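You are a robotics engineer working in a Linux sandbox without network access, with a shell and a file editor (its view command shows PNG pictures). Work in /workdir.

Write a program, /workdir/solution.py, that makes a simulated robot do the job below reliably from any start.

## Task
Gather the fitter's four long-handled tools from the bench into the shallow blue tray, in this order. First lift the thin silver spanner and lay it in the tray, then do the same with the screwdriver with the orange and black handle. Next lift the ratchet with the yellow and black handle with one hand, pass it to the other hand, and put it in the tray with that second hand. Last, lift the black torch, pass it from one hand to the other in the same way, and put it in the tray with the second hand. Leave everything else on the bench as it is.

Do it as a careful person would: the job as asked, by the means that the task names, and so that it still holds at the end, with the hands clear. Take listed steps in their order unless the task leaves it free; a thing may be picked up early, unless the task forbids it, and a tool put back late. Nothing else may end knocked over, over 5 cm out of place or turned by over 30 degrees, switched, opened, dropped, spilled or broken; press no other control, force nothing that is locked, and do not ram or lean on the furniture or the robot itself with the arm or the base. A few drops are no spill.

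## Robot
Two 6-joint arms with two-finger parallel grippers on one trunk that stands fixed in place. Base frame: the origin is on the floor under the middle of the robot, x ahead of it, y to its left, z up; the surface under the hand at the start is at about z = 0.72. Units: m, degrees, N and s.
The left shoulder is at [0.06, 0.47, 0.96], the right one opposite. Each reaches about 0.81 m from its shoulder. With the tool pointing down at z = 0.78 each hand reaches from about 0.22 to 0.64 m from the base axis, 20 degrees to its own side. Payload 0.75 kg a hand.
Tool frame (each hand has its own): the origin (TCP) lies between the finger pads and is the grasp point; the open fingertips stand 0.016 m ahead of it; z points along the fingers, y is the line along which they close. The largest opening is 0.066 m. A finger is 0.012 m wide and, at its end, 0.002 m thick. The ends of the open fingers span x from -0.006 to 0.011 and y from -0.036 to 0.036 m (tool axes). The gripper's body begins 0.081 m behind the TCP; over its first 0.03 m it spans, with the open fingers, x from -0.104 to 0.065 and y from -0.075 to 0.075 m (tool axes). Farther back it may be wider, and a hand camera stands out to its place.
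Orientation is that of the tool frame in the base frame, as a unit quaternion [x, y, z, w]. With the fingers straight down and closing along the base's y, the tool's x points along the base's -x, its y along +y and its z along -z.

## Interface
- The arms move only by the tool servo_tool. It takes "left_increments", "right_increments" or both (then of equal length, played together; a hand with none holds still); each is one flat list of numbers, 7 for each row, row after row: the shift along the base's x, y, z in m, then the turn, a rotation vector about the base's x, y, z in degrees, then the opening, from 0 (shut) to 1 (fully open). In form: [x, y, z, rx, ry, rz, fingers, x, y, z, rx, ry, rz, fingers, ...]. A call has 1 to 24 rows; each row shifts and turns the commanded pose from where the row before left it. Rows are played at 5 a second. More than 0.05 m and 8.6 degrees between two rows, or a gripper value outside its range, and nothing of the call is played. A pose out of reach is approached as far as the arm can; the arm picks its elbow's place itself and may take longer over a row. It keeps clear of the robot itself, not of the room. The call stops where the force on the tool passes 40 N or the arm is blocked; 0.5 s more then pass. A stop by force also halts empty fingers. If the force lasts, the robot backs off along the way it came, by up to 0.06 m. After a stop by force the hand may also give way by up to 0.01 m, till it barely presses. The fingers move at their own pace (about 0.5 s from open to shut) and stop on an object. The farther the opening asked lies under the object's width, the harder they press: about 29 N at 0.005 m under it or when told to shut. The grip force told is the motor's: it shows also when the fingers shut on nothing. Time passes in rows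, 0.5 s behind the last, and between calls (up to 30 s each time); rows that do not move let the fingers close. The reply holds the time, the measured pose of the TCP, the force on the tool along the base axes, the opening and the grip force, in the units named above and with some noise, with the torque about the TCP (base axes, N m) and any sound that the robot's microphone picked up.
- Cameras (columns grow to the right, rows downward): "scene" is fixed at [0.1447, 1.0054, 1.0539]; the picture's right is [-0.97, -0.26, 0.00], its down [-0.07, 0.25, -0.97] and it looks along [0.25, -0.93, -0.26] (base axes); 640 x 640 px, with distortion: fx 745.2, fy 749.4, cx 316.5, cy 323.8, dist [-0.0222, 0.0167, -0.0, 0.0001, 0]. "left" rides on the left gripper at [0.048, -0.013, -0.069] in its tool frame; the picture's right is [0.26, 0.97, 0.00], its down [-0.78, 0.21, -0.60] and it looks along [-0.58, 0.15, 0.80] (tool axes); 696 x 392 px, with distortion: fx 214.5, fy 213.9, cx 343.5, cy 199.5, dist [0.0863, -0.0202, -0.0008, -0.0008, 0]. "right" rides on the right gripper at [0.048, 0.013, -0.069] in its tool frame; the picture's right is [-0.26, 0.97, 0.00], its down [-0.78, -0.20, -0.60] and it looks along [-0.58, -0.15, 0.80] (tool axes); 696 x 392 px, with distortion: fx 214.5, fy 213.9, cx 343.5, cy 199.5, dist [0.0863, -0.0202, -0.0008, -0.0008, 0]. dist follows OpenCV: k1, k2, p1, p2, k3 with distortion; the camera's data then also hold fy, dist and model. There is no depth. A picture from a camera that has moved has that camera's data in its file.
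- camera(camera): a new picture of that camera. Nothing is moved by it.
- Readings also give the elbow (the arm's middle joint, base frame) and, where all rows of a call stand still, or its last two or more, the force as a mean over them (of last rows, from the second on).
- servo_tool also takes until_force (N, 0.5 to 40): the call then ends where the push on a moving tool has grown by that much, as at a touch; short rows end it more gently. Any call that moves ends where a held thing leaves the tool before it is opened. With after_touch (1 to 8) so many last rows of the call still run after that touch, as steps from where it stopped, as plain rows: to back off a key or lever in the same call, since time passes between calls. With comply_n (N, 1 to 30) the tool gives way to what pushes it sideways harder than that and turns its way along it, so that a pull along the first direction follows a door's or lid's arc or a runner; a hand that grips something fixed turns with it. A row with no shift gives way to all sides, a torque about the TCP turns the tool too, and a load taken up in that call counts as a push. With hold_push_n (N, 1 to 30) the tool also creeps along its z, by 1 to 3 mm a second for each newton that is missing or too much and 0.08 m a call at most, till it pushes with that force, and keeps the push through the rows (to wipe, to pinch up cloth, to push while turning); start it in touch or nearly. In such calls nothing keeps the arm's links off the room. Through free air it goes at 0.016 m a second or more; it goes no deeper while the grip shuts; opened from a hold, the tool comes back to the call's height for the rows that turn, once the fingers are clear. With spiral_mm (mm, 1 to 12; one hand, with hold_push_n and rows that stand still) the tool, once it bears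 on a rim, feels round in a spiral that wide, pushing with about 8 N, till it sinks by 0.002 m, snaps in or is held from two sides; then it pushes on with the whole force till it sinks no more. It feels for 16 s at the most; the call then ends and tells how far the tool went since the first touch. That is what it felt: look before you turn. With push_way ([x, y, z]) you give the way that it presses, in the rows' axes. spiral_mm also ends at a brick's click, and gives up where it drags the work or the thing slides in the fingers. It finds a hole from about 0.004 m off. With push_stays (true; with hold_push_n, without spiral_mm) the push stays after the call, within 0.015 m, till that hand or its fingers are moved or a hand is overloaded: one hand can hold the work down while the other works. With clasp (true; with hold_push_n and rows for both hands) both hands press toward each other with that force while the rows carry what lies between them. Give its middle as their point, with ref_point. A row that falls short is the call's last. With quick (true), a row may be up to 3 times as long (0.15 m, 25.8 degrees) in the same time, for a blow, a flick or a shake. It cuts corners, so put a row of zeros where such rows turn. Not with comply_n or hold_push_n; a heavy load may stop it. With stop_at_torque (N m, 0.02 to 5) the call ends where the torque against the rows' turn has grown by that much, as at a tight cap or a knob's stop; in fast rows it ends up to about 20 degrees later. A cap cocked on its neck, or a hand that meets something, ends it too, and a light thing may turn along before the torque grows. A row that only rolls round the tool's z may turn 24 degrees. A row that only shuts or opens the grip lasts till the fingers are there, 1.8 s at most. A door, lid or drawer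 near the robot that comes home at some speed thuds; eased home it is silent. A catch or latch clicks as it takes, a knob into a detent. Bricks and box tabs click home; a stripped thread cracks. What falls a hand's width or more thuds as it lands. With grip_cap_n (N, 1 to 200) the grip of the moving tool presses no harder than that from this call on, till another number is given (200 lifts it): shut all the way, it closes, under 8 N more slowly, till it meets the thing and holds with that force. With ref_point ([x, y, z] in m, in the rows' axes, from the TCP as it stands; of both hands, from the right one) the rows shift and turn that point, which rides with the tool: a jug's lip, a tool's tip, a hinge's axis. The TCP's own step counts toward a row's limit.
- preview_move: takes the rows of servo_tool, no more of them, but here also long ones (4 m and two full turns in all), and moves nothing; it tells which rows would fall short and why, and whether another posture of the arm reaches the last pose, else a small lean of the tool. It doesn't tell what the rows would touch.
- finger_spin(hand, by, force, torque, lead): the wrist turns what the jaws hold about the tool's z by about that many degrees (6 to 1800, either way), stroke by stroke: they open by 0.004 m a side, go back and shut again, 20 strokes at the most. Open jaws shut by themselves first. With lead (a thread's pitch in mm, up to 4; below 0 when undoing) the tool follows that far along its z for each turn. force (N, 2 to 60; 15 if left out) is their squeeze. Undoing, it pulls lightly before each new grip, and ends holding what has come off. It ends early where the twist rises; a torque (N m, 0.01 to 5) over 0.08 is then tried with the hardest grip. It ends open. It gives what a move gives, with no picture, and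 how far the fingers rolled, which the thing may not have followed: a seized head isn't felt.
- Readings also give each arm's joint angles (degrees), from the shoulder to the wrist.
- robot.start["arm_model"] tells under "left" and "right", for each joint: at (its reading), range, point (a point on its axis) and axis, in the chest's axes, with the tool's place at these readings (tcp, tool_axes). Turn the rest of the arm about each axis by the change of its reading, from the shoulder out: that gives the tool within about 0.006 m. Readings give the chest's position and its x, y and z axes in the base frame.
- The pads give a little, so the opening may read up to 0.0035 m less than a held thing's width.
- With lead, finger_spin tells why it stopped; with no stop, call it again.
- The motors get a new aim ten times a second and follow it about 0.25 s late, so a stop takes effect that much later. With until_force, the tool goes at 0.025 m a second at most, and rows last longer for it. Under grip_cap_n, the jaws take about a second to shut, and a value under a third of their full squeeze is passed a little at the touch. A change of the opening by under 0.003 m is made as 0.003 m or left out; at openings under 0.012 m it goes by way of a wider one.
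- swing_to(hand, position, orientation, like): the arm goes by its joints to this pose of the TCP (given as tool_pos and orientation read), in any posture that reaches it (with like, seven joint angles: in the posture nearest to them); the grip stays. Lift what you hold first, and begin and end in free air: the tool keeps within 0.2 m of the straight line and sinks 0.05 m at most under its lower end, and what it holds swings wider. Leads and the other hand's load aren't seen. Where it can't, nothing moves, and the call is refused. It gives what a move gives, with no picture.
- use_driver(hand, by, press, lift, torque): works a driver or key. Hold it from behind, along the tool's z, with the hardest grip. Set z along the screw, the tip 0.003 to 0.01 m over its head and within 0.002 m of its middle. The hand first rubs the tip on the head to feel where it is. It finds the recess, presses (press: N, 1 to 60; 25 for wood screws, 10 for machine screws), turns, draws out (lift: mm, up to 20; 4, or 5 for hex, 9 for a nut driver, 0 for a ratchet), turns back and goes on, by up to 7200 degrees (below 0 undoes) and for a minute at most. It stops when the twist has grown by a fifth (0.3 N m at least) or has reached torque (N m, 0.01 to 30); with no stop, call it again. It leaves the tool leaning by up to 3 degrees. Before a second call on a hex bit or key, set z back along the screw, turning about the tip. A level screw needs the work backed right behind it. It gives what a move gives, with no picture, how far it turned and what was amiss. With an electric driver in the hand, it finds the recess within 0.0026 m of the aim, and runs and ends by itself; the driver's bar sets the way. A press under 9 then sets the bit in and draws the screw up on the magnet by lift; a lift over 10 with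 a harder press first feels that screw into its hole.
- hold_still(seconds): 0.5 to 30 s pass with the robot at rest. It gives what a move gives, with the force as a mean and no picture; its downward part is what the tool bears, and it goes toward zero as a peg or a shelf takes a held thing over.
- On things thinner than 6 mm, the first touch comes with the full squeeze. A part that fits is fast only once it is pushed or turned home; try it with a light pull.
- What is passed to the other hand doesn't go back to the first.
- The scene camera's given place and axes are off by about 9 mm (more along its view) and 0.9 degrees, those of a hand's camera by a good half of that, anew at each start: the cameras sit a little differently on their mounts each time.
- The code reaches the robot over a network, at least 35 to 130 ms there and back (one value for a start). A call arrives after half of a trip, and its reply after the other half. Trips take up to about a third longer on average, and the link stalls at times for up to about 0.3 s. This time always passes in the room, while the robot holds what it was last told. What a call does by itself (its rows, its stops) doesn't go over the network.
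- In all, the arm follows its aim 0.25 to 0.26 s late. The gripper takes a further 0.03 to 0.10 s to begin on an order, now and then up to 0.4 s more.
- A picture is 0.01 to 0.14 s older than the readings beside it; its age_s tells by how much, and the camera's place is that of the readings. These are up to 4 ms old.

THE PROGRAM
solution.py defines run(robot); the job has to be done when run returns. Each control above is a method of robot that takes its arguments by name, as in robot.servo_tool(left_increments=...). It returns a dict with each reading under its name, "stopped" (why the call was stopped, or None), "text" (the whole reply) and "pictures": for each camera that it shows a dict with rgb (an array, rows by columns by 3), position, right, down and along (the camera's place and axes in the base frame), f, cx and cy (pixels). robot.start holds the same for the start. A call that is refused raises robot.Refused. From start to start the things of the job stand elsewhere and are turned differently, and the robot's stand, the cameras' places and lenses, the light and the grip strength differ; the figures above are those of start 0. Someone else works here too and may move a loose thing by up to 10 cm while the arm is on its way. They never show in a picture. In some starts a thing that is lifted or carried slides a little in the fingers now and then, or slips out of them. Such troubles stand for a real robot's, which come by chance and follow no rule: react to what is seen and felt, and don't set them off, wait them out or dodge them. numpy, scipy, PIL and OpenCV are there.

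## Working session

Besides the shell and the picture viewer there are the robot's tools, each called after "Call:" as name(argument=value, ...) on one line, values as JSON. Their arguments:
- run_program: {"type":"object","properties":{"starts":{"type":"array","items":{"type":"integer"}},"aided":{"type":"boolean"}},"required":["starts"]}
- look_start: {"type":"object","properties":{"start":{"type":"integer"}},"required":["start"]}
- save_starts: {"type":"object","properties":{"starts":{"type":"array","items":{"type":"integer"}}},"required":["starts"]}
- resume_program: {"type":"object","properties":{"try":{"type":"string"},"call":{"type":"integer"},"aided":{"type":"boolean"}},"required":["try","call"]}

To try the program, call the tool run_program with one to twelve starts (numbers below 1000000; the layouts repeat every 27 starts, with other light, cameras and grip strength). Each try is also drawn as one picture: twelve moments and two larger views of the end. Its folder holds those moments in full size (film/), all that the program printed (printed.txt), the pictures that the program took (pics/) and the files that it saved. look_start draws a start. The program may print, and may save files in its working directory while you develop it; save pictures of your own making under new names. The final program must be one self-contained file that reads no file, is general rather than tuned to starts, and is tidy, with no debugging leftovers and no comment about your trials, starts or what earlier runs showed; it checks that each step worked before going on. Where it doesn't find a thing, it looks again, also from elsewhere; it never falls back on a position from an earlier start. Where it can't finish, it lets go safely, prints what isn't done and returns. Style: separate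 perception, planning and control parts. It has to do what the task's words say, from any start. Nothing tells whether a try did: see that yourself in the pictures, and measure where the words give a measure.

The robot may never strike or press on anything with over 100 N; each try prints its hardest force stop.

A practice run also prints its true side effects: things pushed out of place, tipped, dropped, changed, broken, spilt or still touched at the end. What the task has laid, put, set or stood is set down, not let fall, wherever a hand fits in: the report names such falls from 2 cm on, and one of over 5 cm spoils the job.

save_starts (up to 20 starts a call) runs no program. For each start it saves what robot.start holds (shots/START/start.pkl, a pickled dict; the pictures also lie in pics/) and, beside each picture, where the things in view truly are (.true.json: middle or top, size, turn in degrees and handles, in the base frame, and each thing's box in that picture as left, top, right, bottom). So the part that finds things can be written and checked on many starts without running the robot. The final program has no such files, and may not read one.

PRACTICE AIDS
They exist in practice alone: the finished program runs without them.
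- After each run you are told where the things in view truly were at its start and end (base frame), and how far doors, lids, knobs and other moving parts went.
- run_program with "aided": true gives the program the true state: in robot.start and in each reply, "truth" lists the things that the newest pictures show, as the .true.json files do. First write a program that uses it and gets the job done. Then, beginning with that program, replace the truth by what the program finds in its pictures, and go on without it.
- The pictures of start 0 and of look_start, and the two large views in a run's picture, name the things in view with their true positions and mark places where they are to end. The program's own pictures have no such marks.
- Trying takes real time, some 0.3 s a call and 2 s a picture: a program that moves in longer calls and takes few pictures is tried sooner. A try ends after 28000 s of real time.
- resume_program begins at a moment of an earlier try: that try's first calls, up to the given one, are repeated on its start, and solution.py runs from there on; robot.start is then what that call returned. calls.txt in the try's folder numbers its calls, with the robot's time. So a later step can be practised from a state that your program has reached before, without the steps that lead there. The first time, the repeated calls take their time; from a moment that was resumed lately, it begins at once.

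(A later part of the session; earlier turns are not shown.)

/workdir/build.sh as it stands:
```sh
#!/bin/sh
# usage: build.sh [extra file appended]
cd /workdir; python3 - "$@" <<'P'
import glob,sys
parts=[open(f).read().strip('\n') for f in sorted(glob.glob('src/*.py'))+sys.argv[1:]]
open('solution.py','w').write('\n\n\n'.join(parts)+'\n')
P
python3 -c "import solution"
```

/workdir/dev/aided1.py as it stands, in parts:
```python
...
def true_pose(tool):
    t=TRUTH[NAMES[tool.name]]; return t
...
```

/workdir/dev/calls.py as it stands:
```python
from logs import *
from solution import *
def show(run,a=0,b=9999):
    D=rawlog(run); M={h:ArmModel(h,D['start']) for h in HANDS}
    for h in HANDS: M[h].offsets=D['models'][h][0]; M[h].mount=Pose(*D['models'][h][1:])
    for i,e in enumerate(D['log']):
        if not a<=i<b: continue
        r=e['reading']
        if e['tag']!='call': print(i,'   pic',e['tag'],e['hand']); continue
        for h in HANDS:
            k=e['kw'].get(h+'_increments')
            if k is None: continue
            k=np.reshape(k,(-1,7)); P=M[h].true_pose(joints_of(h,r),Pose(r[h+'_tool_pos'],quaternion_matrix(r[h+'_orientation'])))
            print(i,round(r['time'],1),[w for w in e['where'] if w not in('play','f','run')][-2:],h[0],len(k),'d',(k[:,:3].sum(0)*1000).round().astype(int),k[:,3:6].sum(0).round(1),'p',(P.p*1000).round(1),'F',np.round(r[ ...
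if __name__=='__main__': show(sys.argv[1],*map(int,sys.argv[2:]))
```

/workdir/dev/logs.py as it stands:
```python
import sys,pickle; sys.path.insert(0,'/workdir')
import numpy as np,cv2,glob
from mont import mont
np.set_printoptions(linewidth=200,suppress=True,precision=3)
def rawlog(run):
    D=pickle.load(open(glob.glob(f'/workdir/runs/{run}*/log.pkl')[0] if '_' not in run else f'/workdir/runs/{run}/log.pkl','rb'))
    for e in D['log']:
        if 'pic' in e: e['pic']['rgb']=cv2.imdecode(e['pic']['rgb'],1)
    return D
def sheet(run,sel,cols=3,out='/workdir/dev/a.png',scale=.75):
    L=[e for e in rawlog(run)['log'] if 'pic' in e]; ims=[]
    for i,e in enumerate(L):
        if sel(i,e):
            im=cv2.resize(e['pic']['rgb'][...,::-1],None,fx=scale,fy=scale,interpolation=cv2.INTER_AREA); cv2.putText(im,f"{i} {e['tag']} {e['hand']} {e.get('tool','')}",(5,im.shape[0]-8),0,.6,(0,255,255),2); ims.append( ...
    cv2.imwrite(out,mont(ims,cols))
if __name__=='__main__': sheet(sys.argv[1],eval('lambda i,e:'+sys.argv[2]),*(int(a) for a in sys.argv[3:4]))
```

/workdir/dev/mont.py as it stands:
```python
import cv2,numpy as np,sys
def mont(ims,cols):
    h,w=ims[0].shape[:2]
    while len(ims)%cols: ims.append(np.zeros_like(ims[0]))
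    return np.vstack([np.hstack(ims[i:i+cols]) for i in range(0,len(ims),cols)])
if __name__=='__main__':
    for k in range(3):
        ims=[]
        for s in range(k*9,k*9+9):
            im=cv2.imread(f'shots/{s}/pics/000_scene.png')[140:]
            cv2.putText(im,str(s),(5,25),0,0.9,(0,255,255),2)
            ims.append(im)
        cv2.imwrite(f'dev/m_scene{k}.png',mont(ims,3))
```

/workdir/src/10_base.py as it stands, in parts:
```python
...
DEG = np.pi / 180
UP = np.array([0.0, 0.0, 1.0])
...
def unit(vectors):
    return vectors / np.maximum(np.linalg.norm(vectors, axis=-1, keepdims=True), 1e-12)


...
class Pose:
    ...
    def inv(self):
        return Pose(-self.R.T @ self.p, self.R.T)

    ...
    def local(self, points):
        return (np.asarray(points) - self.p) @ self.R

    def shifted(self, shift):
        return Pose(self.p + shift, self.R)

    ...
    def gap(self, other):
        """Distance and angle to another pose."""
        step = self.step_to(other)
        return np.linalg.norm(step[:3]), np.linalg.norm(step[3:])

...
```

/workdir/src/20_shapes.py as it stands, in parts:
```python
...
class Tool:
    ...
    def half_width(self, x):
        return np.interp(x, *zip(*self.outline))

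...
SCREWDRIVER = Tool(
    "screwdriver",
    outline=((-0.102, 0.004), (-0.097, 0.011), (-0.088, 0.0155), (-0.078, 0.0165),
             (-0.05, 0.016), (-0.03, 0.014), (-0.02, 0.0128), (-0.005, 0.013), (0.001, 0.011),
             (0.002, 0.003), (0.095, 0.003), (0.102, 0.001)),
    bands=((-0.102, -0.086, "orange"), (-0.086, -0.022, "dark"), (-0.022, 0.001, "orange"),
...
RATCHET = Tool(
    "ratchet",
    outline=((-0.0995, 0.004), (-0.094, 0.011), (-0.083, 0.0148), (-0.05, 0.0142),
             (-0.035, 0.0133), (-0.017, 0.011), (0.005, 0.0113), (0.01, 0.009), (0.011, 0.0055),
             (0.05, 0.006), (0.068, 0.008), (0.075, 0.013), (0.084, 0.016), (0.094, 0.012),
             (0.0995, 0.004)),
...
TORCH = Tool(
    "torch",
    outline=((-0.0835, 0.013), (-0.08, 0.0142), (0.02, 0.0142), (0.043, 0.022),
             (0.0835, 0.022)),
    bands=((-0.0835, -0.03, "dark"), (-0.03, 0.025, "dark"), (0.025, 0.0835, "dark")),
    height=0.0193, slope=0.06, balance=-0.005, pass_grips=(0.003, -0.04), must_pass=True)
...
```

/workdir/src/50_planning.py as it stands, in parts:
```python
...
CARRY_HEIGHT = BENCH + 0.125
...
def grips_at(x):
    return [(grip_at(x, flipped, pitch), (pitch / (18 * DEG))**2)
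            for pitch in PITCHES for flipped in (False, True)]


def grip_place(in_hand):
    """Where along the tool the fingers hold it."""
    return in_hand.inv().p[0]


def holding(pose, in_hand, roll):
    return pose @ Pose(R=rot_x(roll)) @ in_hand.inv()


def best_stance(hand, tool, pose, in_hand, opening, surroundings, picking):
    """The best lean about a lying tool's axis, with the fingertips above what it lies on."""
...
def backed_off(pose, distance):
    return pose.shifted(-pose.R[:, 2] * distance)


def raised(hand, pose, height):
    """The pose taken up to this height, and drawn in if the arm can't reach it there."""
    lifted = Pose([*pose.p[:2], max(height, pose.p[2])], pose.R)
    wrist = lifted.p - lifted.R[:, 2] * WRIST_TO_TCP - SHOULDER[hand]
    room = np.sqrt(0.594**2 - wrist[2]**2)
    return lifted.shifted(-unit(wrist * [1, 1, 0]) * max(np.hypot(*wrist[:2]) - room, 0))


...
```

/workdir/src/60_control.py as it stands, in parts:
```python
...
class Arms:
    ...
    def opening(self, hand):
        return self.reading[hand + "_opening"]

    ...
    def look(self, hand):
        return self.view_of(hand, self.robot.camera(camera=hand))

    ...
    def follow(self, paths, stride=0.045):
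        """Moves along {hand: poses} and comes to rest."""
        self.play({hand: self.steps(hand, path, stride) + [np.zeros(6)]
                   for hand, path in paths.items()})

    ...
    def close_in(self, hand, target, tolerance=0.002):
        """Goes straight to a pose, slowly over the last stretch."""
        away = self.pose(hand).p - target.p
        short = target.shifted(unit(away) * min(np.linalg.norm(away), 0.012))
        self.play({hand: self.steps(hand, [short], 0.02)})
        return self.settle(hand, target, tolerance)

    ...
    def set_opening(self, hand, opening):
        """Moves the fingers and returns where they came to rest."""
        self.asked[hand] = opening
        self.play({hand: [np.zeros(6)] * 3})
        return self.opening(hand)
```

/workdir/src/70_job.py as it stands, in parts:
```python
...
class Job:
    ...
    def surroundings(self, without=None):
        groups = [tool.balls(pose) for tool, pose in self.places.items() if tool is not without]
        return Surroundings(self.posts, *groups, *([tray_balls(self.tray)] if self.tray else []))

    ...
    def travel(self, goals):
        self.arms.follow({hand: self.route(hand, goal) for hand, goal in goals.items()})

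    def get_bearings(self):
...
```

View /workdir/dev/a.png

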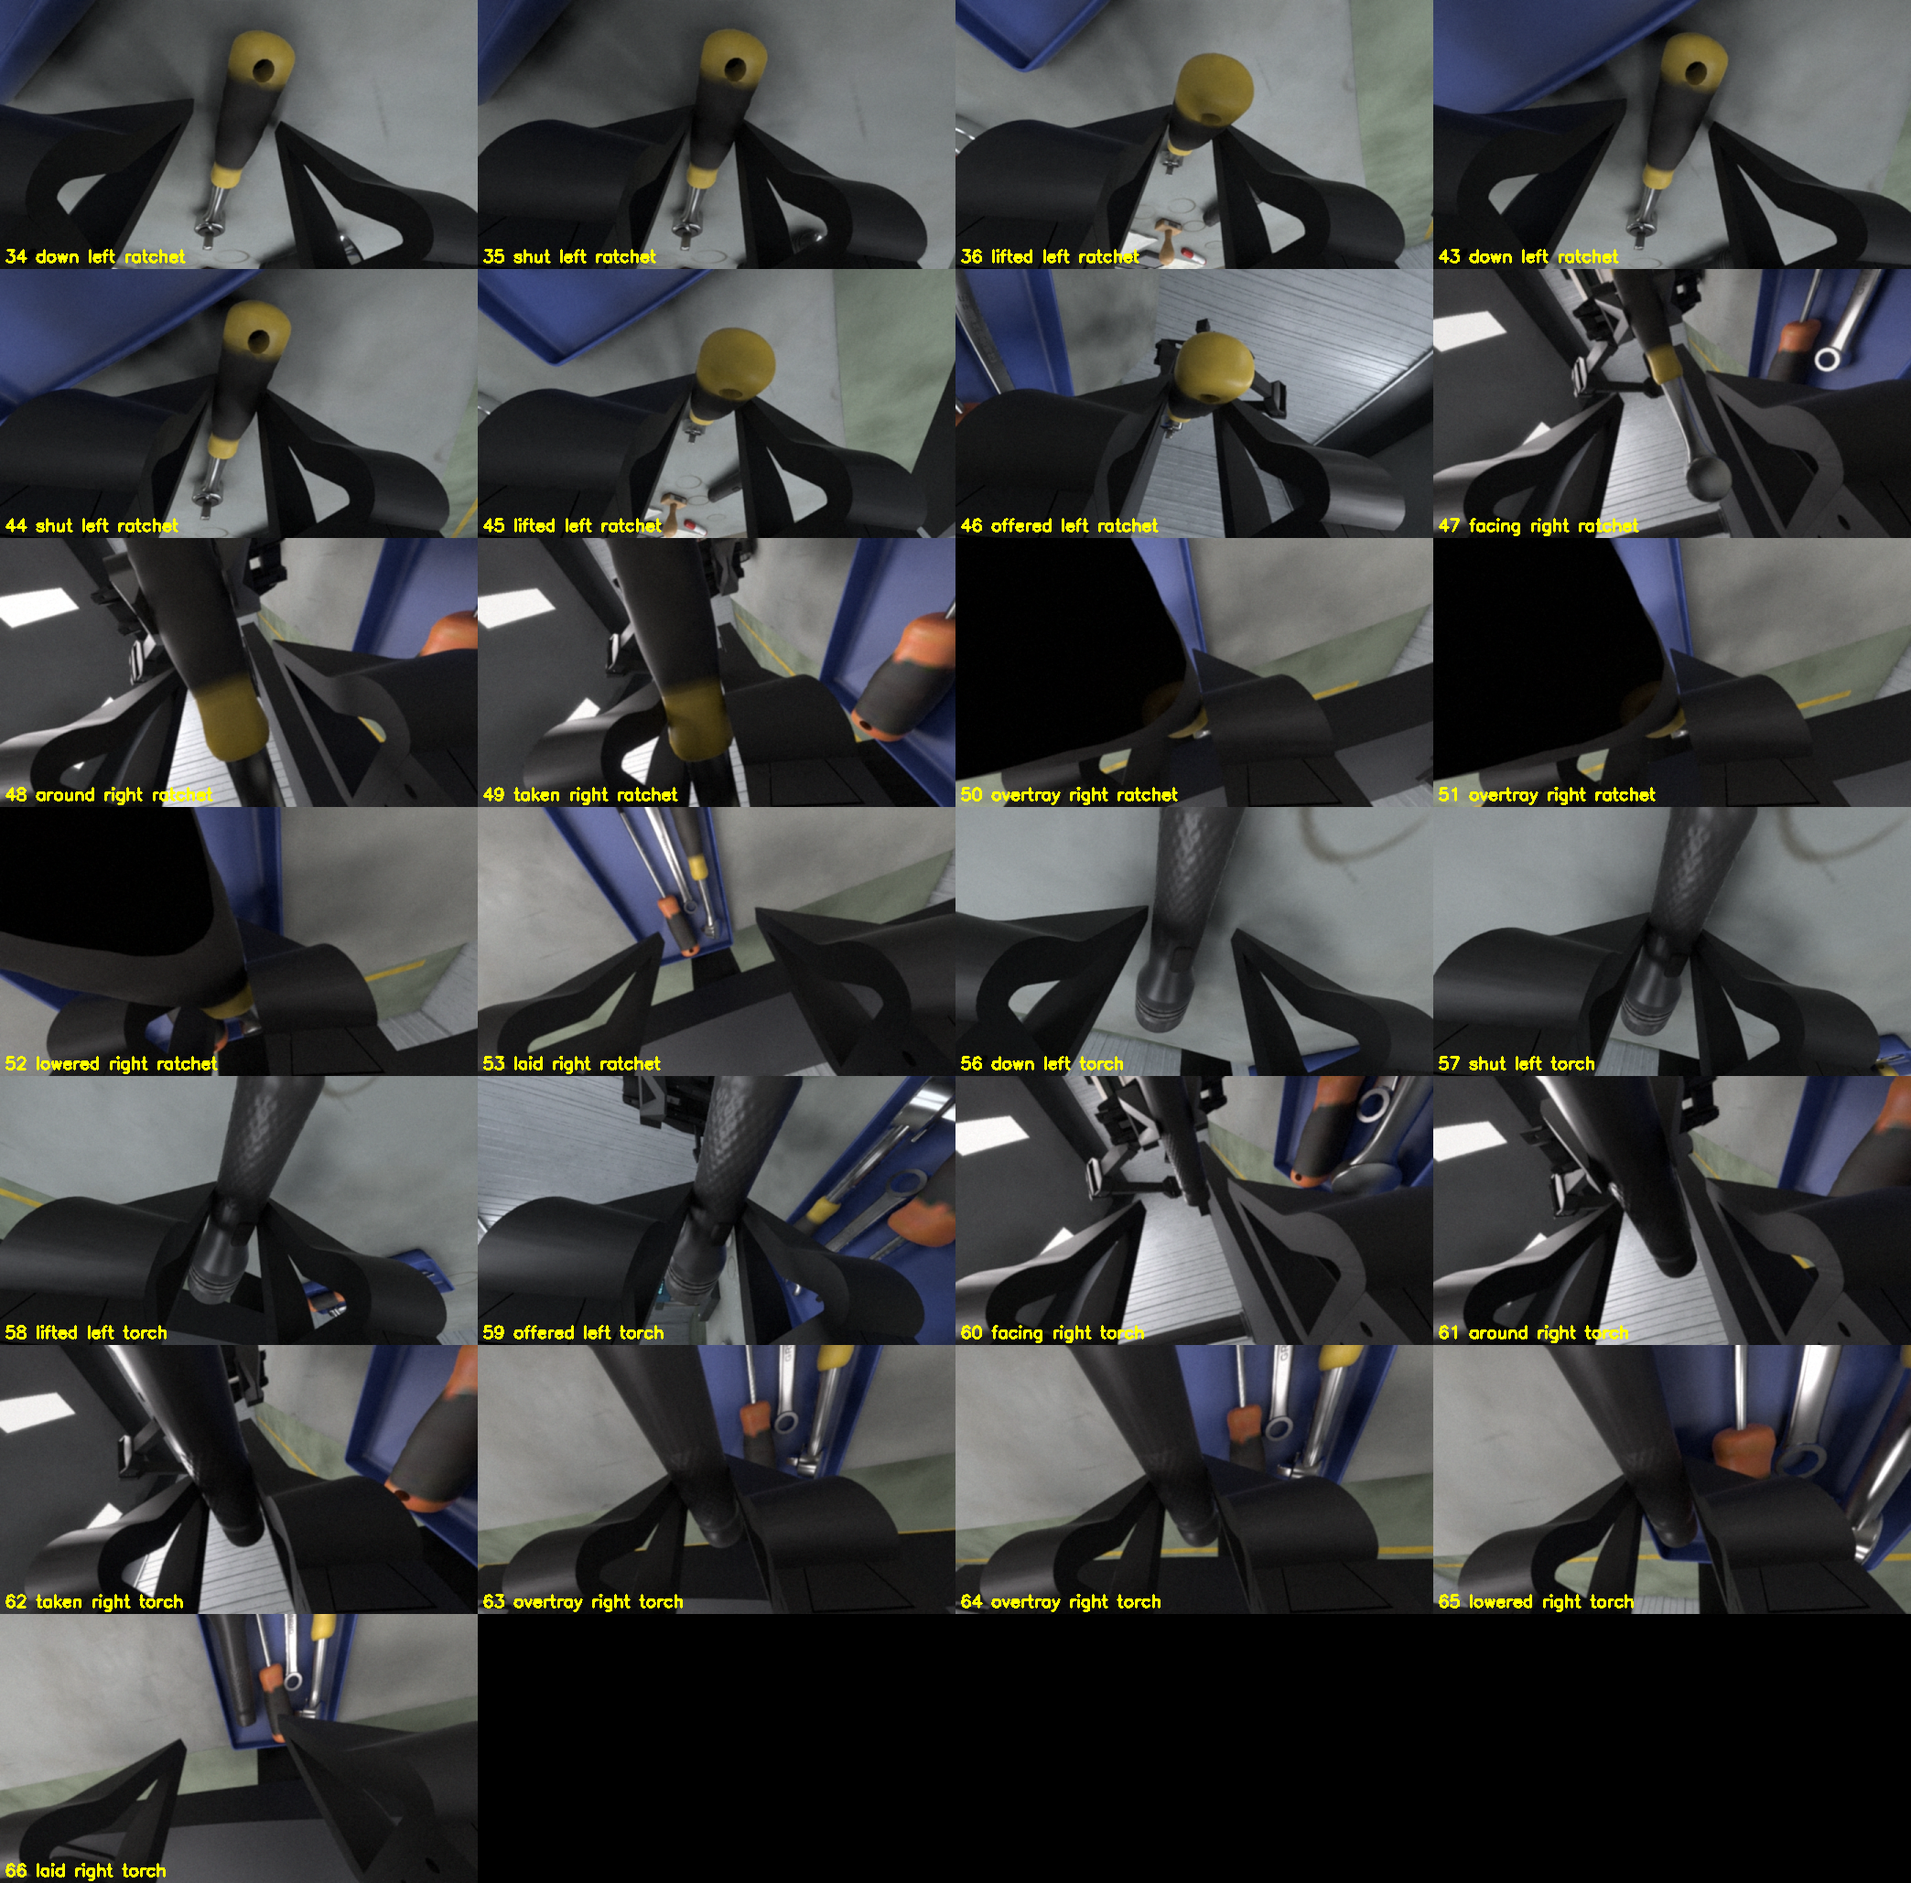

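```bash
cd /workdir
cat dev/aided1.py > dev/exp_droop.py; cat >> dev/exp_droop.py <<'E'
def _run(self):
    self.get_bearings(); h='left'; A=self.arms
    for tool,xs in ((RATCHET,(.045,.03,.02,-.003,-.015,-.025)),(SCREWDRIVER,(-.07,-.06,-.05,-.04,-.028,-.012,.02)),(TORCH,(.008,-.02,-.04,-.06))):
        for x in xs:
            try:
                pose=self.find(tool,[]); S=self.surroundings(tool); o=min(2*tool.half_width(x)+.024,.066); A.asked[h]=o
                g=min(grips_at(x)[:2],key=lambda g:best_stance(h,tool,pose,g[0],o,S,True).cost+.3*A.pose(h).gap(holding(pose,g[0],0))[1])[0]
                for k in range(2):
                    st=best_stance(h,tool,self.find(tool,[]),g,o,S,True).pose
                    self.travel({h:backed_off(st,.07)}); self.look(h,'hover',tool)
                pose=self.find(tool,[]); st=best_stance(h,tool,pose,g,o,S,True).pose
                A.close_in(h,st); w=A.set_opening(h,0); down=A.pose(h); out=[]
                for d in ([0,0,.09],[-.06,0,.09],[0,0,.09]):
                    A.follow({h:[down.shifted(d)]},.03); self.look(h,'lifted',tool); t=true_pose(tool); H=A.pose(h)
                    a=unit(np.array(t['centre'])-t['handles'][0]); a0=pose.R[:,0]
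                    out.append((round(np.arcsin(a[2])/DEG),round(H.local(t['centre'])[2]*1000),A.opening(h)))
                print(tool.name,x,round(grip_place(down.inv()@pose),3),w,round(2*tool.half_width(x),4),out)
                A.follow({h:[down.shifted(UP*.003)]},.02); A.set_opening(h,o); A.follow({h:[backed_off(down,.09)]}); self.look(h,'hover',tool)
            except Setback as e:
                print(tool.name,x,str(e)[:80]); A.set_opening(h,.06); A.follow({h:[raised(h,A.pose(h),CARRY_HEIGHT)]}); self.look(h,'hover',tool)
Job.run=_run
E
./build.sh dev/exp_droop.py
```

```text
(no output)
```

Call:
run_program(starts=[7], aided=true)

```text
start 7: the program ran to its end; ended at 313 s after 311 calls; force stops 6, the hardest at 55 N; side effects: none; picture: runs/010_start7/film.png
truly, at the start (base frame, m): spanner middle [0.291, -0.347, 0.724], turned -168.0 degrees; work tray top [0.301, -0.062, 0.722], turned -14.0 degrees; cross screwdriver middle [0.38, 0.356, 0.735], turned 0.0 degrees; ratchet middle [0.429, 0.195, 0.736], turned 10.0 degrees; work tray middle [0.301, -0.062, 0.731], turned -14.0 degrees; torch middle [0.39, 0.615, 0.742], turned 52.0 degrees; rubber stamp middle [0.53, 0.446, 0.759], turned -80.0 degrees; metal sleeve middle [0.56, 0.326, 0.755], turned -90.0 degrees; cleaner spray bottle trigger middle [0.504, -0.178, 0.9], turned to -0.0 degrees (shut 0.0, open 20.0); marker pen middle [0.655, 0.5, 0.729], turned -96.0 degrees; cleaner spray bottle middle [0.52, -0.205, 0.832], turned -60.0 degrees; red-taped reject bush middle [0.58, -0.06, 0.756], turned -90.0 degrees; grooved bush middle [0.6, 0.06, 0.756], turned -90.0 degrees
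truly, at the end (base frame, m): spanner middle [0.291, -0.347, 0.724], turned -168.0 degrees; work tray top [0.301, -0.062, 0.722], turned -14.0 degrees; cross screwdriver middle [0.38, 0.345, 0.735], turned 2.0 degrees; ratchet middle [0.335, 0.147, 0.736], turned 10.0 degrees; work tray middle [0.301, -0.062, 0.731], turned -14.0 degrees; torch middle [0.395, 0.614, 0.742], turned 50.0 degrees; rubber stamp middle [0.53, 0.446, 0.759], turned -80.0 degrees; oil bottle cap middle [0.53, -0.374, 0.897], turned -90.0 degrees; metal sleeve middle [0.56, 0.326, 0.755], turned -90.0 degrees; marker pen middle [0.655, 0.5, 0.729], turned -96.0 degrees; cleaner spray bottle trigger middle [0.504, -0.178, 0.9], turned to -0.0 degrees (shut 0.0, open 20.0); way oil bottle middle [0.53, -0.374, 0.811], turned -90.0 degrees; cleaner spray bottle middle [0.52, -0.205, 0.832], turned -60.0 degrees; route card middle [0.77, 0.57, 0.72], turned -82.0 degrees
truly, parts that move: cleaner spray bottle trigger turns from 0 (shut) to 20 (open) degrees: -0 at the start, -0 to -0 on the way, -0 at the end; gauge plunger slides from 0 (shut) to 14 (open) mm: -0 at the start, -0 to -0 on the way, -0 at the end; press lever turns from 0 (shut) to 58 (open) degrees: -0 at the start, -0 to -0 on the way, -0 at the end; parts scale tare button slides from 0 (shut) to 2 (open) mm: -0 at the start, -0 to -0 on the way, -0 at the end
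cal 13 [0.9 0.7 1.4 4.2 0.4 0.9 0.9 0.5 7.1 1.2 1.9 1.6 0.7]
ratchet 0.045 0.046 0.015 0.0119 [(4, 0, 0.0146), (7, 1, 0.0146), (9, 0, 0.0146)]
ratchet 0.03 0.028 0.016 0.0115 [(-26, -5, 0.016), (-24, -5, 0.0156), (-25, -5, 0.016)]
ratchet 0.02 0.022 0.016 0.0112 [(-15, -1, 0.016), (-13, -1, 0.016), (-14, -2, 0.016)]
ratchet -0.003 -0.001 0.0224 0.0224 [(-37, 6, 0.0224), (-64, 12, 0.0224), (-63, 12, 0.0224)]
ratchet -0.003 a move was stopped: stopped in row 4 (left hand): the force on the tool passed i
ratchet -0.015 -0.015 0.0258 0.0221 [(-29, 22, 0.0258), (-43, 29, 0.0258), (-52, 32, 0.0258)]
ratchet -0.025 -0.025 0.0279 0.024 [(-27, 24, 0.0275), (-38, 33, 0.0275), (-43, 36, 0.0275)]
screwdriver -0.07 -0.069 0.0306 0.0327 [(0, 0, 0.0306), (1, 0, 0.0306), (1, 1, 0.0306)]
screwdriver -0.06 a move was stopped: stopped in row 1 (left hand): the force on the tool passed i
screwdriver -0.05 a move was stopped: stopped in row 1 (left hand): the force on the tool passed i
screwdriver -0.04 a move was stopped: stopped in row 1 (left hand): the force on the tool passed i
screwdriver -0.028 -0.028 0.0299 0.0275 [(-1, 2, 0.0299), (0, 2, 0.0299), (1, 2, 0.0299)]
screwdriver -0.012 a move was stopped: stopped in row 1 (left hand): the force on the tool passed i
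screwdriver 0.02 a move was stopped: stopped in row 1 (left hand): the force on the tool passed i
torch 0.008 0.009 0.0275 0.0284 [(10, -3, 0.0275), (12, -3, 0.0275), (15, -3, 0.0275)]
torch -0.02 -0.02 0.0275 0.0284 [(7, -1, 0.0275), (10, -2, 0.0275), (10, -2, 0.0275)]
torch -0.04 -0.04 0.0275 0.0284 [(-30, 26, 0.0269), (-28, 26, 0.0269), (-30, 26, 0.0269)]
torch -0.06 -0.058 0.0282 0.0284 [(-25, 34, 0.0272), (-34, 41, 0.0272), (-35, 43, 0.0272)]
```

```bash
cd /workdir/dev; python3 logs.py 010_start7 'i<14 or (e["tag"]=="lifted" and i<40)' 4; python3 calls.py 010_start7 125 160 | cut -c1-150
```

```text
125 150.2 ['travel', 'follow'] l 2 d [-2  3 -4] [ 0.1  0.1 -0.2] p [312.5 143.8 808.7] F [ 10 -10  -4] o 0.0486 
126    pic hover left
127 151.5 ['_run', 'close_in'] l 3 d [  0   2 -59] [ 0.4 -0.   0.3] p [312.6 142.6 764.3] F [ 1 -3  6] o 0.0486 
128 152.9 ['close_in', 'settle'] l 4 d [ -1   3 -26] [1.6 0.9 0.5] p [308.9 147.9 736.1] F [-6  8  7] o 0.0486 
129 153.7 ['close_in', 'settle'] l 1 d [ 3 -3  2] [-0.4 -0.2  0. ] p [310.7 145.1 736.1] F [-7 10  5] o 0.0486 
130 154.5 ['close_in', 'settle'] l 1 d [1 0 2] [-0.2 -0.1  0.1] p [310.8 145.  736.1] F [-4  3  3] o 0.0486 
131 155.9 ['_run', 'set_opening'] l 3 d [0 0 0] [0. 0. 0.] p [311.2 145.  736. ] F [-6  6  3] o 0.0279 
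132 157.5 ['_run', 'follow'] l 5 d [-2 -1 90] [-0.4  0.5 -0.6] p [310.6 151.5 808. ] F [  0   0 -13] o 0.0275 
133    pic lifted left
134 159.0 ['_run', 'follow'] l 4 d [-59  -5  18] [-1.  -1.3 -0.1] p [255.9 141.5 830.6] F [ 10 -14  -6] o 0.0275 
135    pic lifted left
136 160.3 ['_run', 'follow'] l 3 d [55  2 -4] [-0.5  0.6 -0.2] p [307.6 140.7 840.4] F [-11  11   4] o 0.0275 
137    pic lifted left
138 162.4 ['_run', 'follow'] l 7 d [   5    5 -102] [2.4 0.5 0.9] p [311.  146.4 740.6] F [-4  3  6] o 0.0275 
139 163.8 ['_run', 'set_opening'] l 3 d [0 0 0] [0. 0. 0.] p [311.6 147.1 739.9] F [-6  6  4] o 0.0476 
140 165.0 ['_run', 'follow'] l 3 d [-2 -3 86] [-0.3  0.4 -0.5] p [311.4 148.1 809.3] F [ 0  1 -9] o 0.0476 
141    pic hover left
142 167.3 ['travel', 'follow'] l 8 d [  1 205  -2] [ -3.5  -2.3 -10.7] p [309.3 352.2 819.1] F [11 -5 -6] o 0.0568 
143    pic hover left
144 168.4 ['travel', 'follow'] l 2 d [  1   5 -11] [ 1.8 -0.6  0.4] p [313.7 355.  816.3] F [ 2 -1  7] o 0.0568 
145    pic hover left
146 169.9 ['_run', 'close_in'] l 4 d [ -2   3 -67] [1.5 1.5 0.4] p [307.5 356.5 749.7] F [-2  2  7] o 0.0568 
147 170.9 ['close_in', 'settle'] l 2 d [  3   0 -12] [-0.1 -0.4  0. ] p [308.6 356.  736.3] F [-8  2  7] o 0.0568 
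148 171.7 ['close_in', 'settle'] l 1 d [1 0 2] [-0.2 -0.6  0.2] p [311.2 355.5 736. ] F [-1 -1  3] o 0.0568 
149 172.5 ['close_in', 'settle'] l 1 d [-1  0  2] [-0. -0.  0.] p [311.4 355.9 735.9] F [ 5 -4 -4] o 0.0568 
150 173.9 ['_run', 'set_opening'] l 3 d [0 0 0] [0. 0. 0.] p [310.6 356.6 735.9] F [ 6 -4 -1] o 0.0306 
151 175.5 ['_run', 'follow'] l 5 d [-2 -3 91] [-1.   0.4 -0.7] p [306.6 358.7 820. ] F [ -1   0 -12] o 0.0306 
152    pic lifted left
153 176.8 ['_run', 'follow'] l 3 d [-56  -1   6] [-0.2 -0.8 -0.3] p [255.7 356.9 831.3] F [11 -5 -5] o 0.0306 
154    pic lifted left
155 178.2 ['_run', 'follow'] l 3 d [56 -1 -5] [-0.3  0.4  0. ] p [310.1 356.3 831.4] F [-10   3  -1] o 0.0306 
156    pic lifted left
157 180.1 ['_run', 'follow'] l 6 d [  2   3 -93] [1.4 0.8 0.9] p [309.8 354.7 739.6] F [-6  3  7] o 0.0306 
158 181.5 ['_run', 'set_opening'] l 3 d [0 0 0] [0. 0. 0.] p [310.  354.3 739.6] F [-7  4  7] o 0.0564 
159 182.7 ['_run', 'follow'] l 3 d [-1 -1 87] [-0.7  0.2 -0.9] p [307.3 357.6 814.3] F [ -1   1 -11] o 0.0564 
```

View /workdir/dev/a.png

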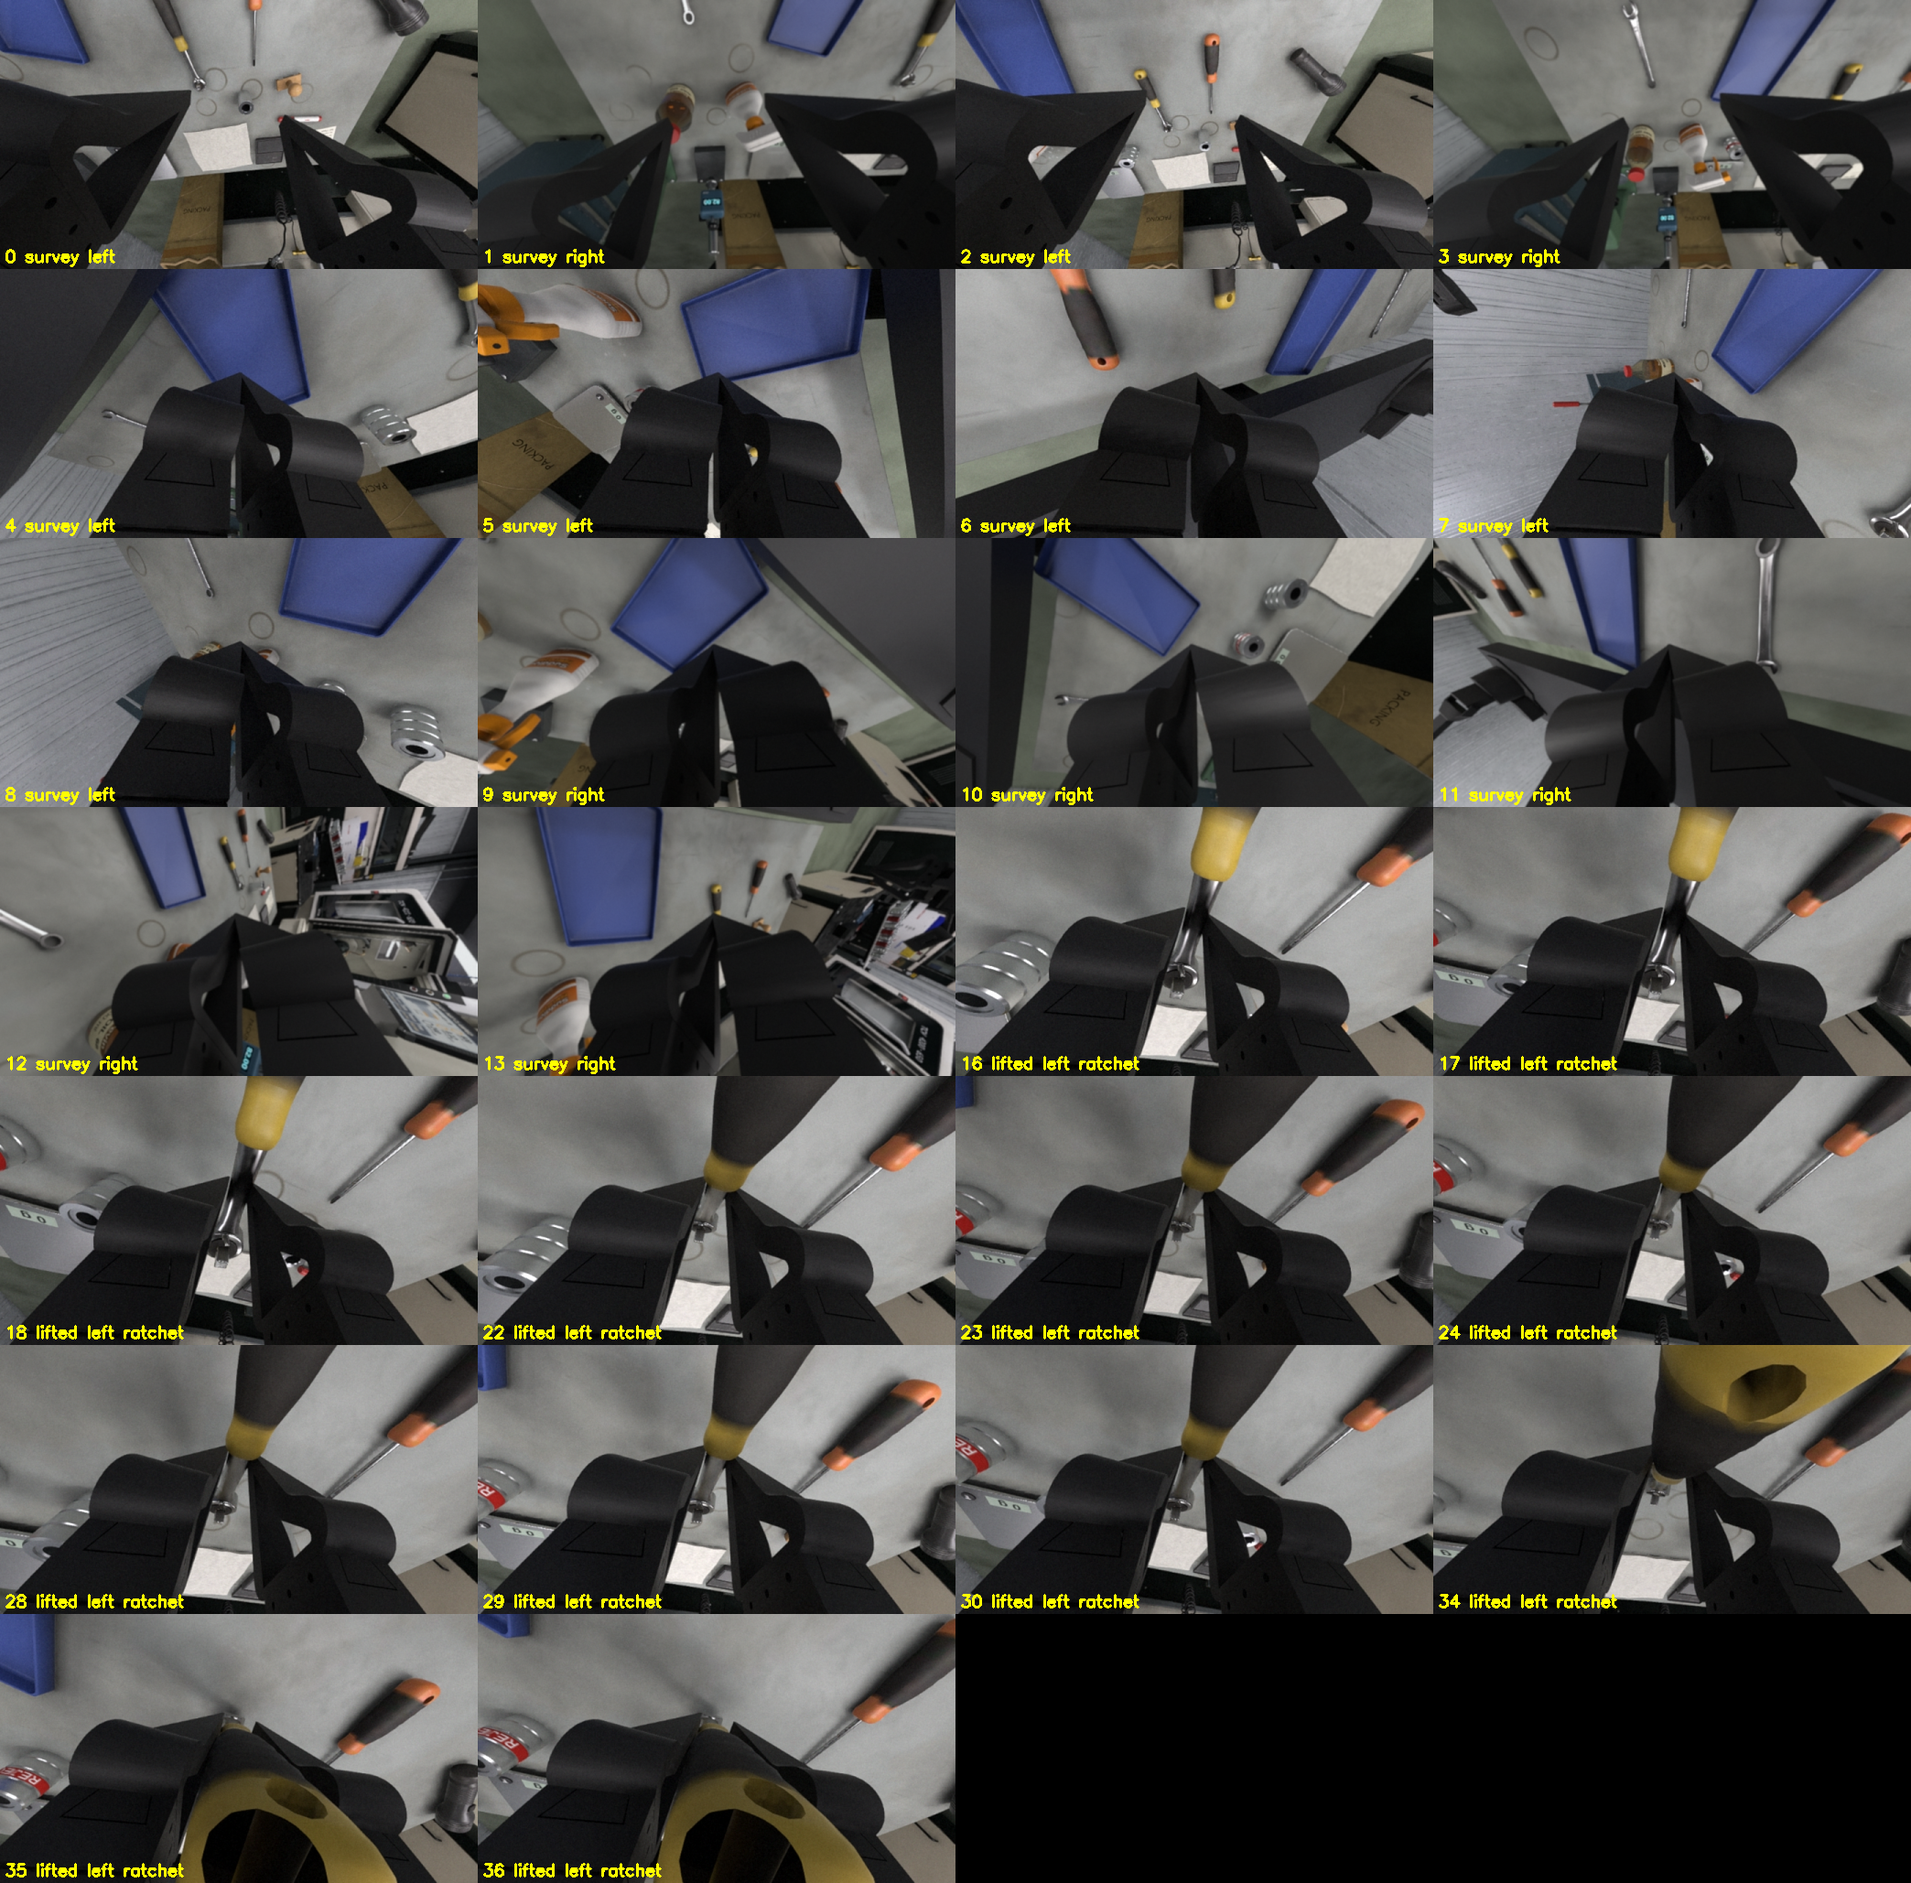

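```bash
cd /workdir/dev; python3 calls.py 010_start7 160 260 | grep -B3 stopped | cut -c1-190; python3 - <<'E'
from logs import *
for run in ('010_start7','009_start0','009_start13'):
    D=rawlog(run); print(run,[np.degrees(D['models'][h][0]).round(1) for h in ('left','right')],D['tray'][0],np.degrees(np.arctan2(D['tray'][1][1,0],D['tray'][1][0,0])))
E
```

```text
165 186.4 ['_run', 'close_in'] l 4 d [ -2   2 -61] [0.7 0.4 0.5] p [320.4 345.2 746.3] F [ 2 -1  7] o 0.0564 
166 187.4 ['close_in', 'settle'] l 2 d [ -1   0 -14] [ 0.2 -0.1  0.1] p [319.9 344.7 735.2] F [ 3  2 23] o 0.0571 
167 188.2 ['close_in', 'settle'] l 1 d [-1  0 -3] [ 0.2  0.3 -0. ] p [319.9 344.6 735.2] F [-6  6 32] o 0.0575 
168 189.3 ['close_in', 'settle'] l 1 d [-1  0 -3] [ 0.   0.4 -0. ] p [319.7 344.7 735.1] F [ 2 -1  4] o 0.0571 stopped in row 1 (left hand): the force on the tool passed its limit at 44 N (t
--
177 196.7 ['close_in', 'settle'] l 2 d [ -4   2 -14] [0.5 0.4 0.2] p [332.  345.3 734.8] F [ 2  1 25] o 0.0554 
178 197.4 ['close_in', 'settle'] l 1 d [-3  0 -3] [-0.2  0.6 -0.5] p [332.  344.9 734.9] F [ 3  0 32] o 0.0568 
179 198.3 ['close_in', 'settle'] l 1 d [-3  1 -3] [ 0.1  0.5 -0.5] p [332.1 344.9 735. ] F [ 0  6 35] o 0.0568 
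180 199.1 ['_run', 'set_opening'] l 3 d [0 0 0] [0. 0. 0.] p [330.3 348.2 735.2] F [-6  4  3] o 0.0534 stopped in row 1 (left hand): the force on the tool passed its limit at 45 N (the readi
--
189 206.6 ['close_in', 'settle'] l 2 d [ -3   2 -14] [0.2 0.  0.4] p [343.4 338.8 735.1] F [ 1 -2 19] o 0.0547 
190 207.4 ['close_in', 'settle'] l 1 d [-4  0 -3] [0.4 0.3 0. ] p [343.4 339.  735.1] F [ 5  1 32] o 0.0551 
191 208.2 ['close_in', 'settle'] l 1 d [-4  0 -3] [ 0.2  1.  -0.1] p [343.3 339.  735.2] F [ 4  2 32] o 0.0551 
192 209.0 ['_run', 'set_opening'] l 3 d [0 0 0] [0. 0. 0.] p [341.8 340.7 735.2] F [-5  2  2] o 0.0503 stopped in row 1 (left hand): the force on the tool passed its limit at 48 N (the readi
--
219 232.1 ['close_in', 'settle'] l 2 d [ -3   2 -15] [ 0.2  0.3 -0.2] p [370.1 341.5 735. ] F [ 1  0 19] o 0.0493 
220 232.9 ['close_in', 'settle'] l 1 d [-2  1 -3] [-0.   0.1 -0.3] p [370.1 341.5 735. ] F [ 3 -2 27] o 0.0493 
221 233.7 ['close_in', 'settle'] l 1 d [-2  1 -3] [ 0.1  0.5 -0.3] p [370.3 341.7 735.1] F [-4  0 35] o 0.0493 
222 234.5 ['_run', 'set_opening'] l 3 d [0 0 0] [0. 0. 0.] p [370.3 341.1 735.1] F [ 3 -5  0] o 0.0401 stopped in row 1 (left hand): the force on the tool passed its limit at 44 N (the readi
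--
231 242.3 ['close_in', 'settle'] l 2 d [ -2  -1 -15] [ 0.3 -0.   0.1] p [401.2 345.9 734.8] F [-5  4 13] o 0.0306 
232 243.1 ['close_in', 'settle'] l 1 d [-2  0 -3] [ 0.1  0.1 -0.5] p [401.3 345.6 734.7] F [-2  2 22] o 0.0313 
233 243.9 ['close_in', 'settle'] l 1 d [-2  0 -3] [ 0.   0.2 -0.4] p [401.5 345.6 734.8] F [-10   5  27] o 0.0313 
234 244.7 ['_run', 'set_opening'] l 3 d [0 0 0] [0. 0. 0.] p [402.  345.1 734.7] F [ 1 -1  1] o 0.0034 stopped in row 1 (left hand): the force on the tool passed its limit at 40 N (the readi
010_start7 [array([-0.5,  0. ,  0.4,  3.9, -2.1,  4.1]), array([-0.6,  0.4, -0.8,  1.1, -2.5, -0.1])] [ 0.313 -0.055  0.72 ] 166.26598900736542
009_start0 [array([ 0.6,  0.1, -0.3, -1.6, -0.3,  0. ]), array([-1.2,  0.2, -0.6,  3.7,  0.4,  0.6])] [ 0.372 -0.112  0.72 ] 50.47139135200953
009_start13 [array([ 0.8,  0.2, -0.1,  1.2,  1.6,  1.5]), array([-0.5,  0.5, -0.9, -0.3,  1.2, -1.4])] [0.361 0.002 0.72 ] 177.6911285081082
```

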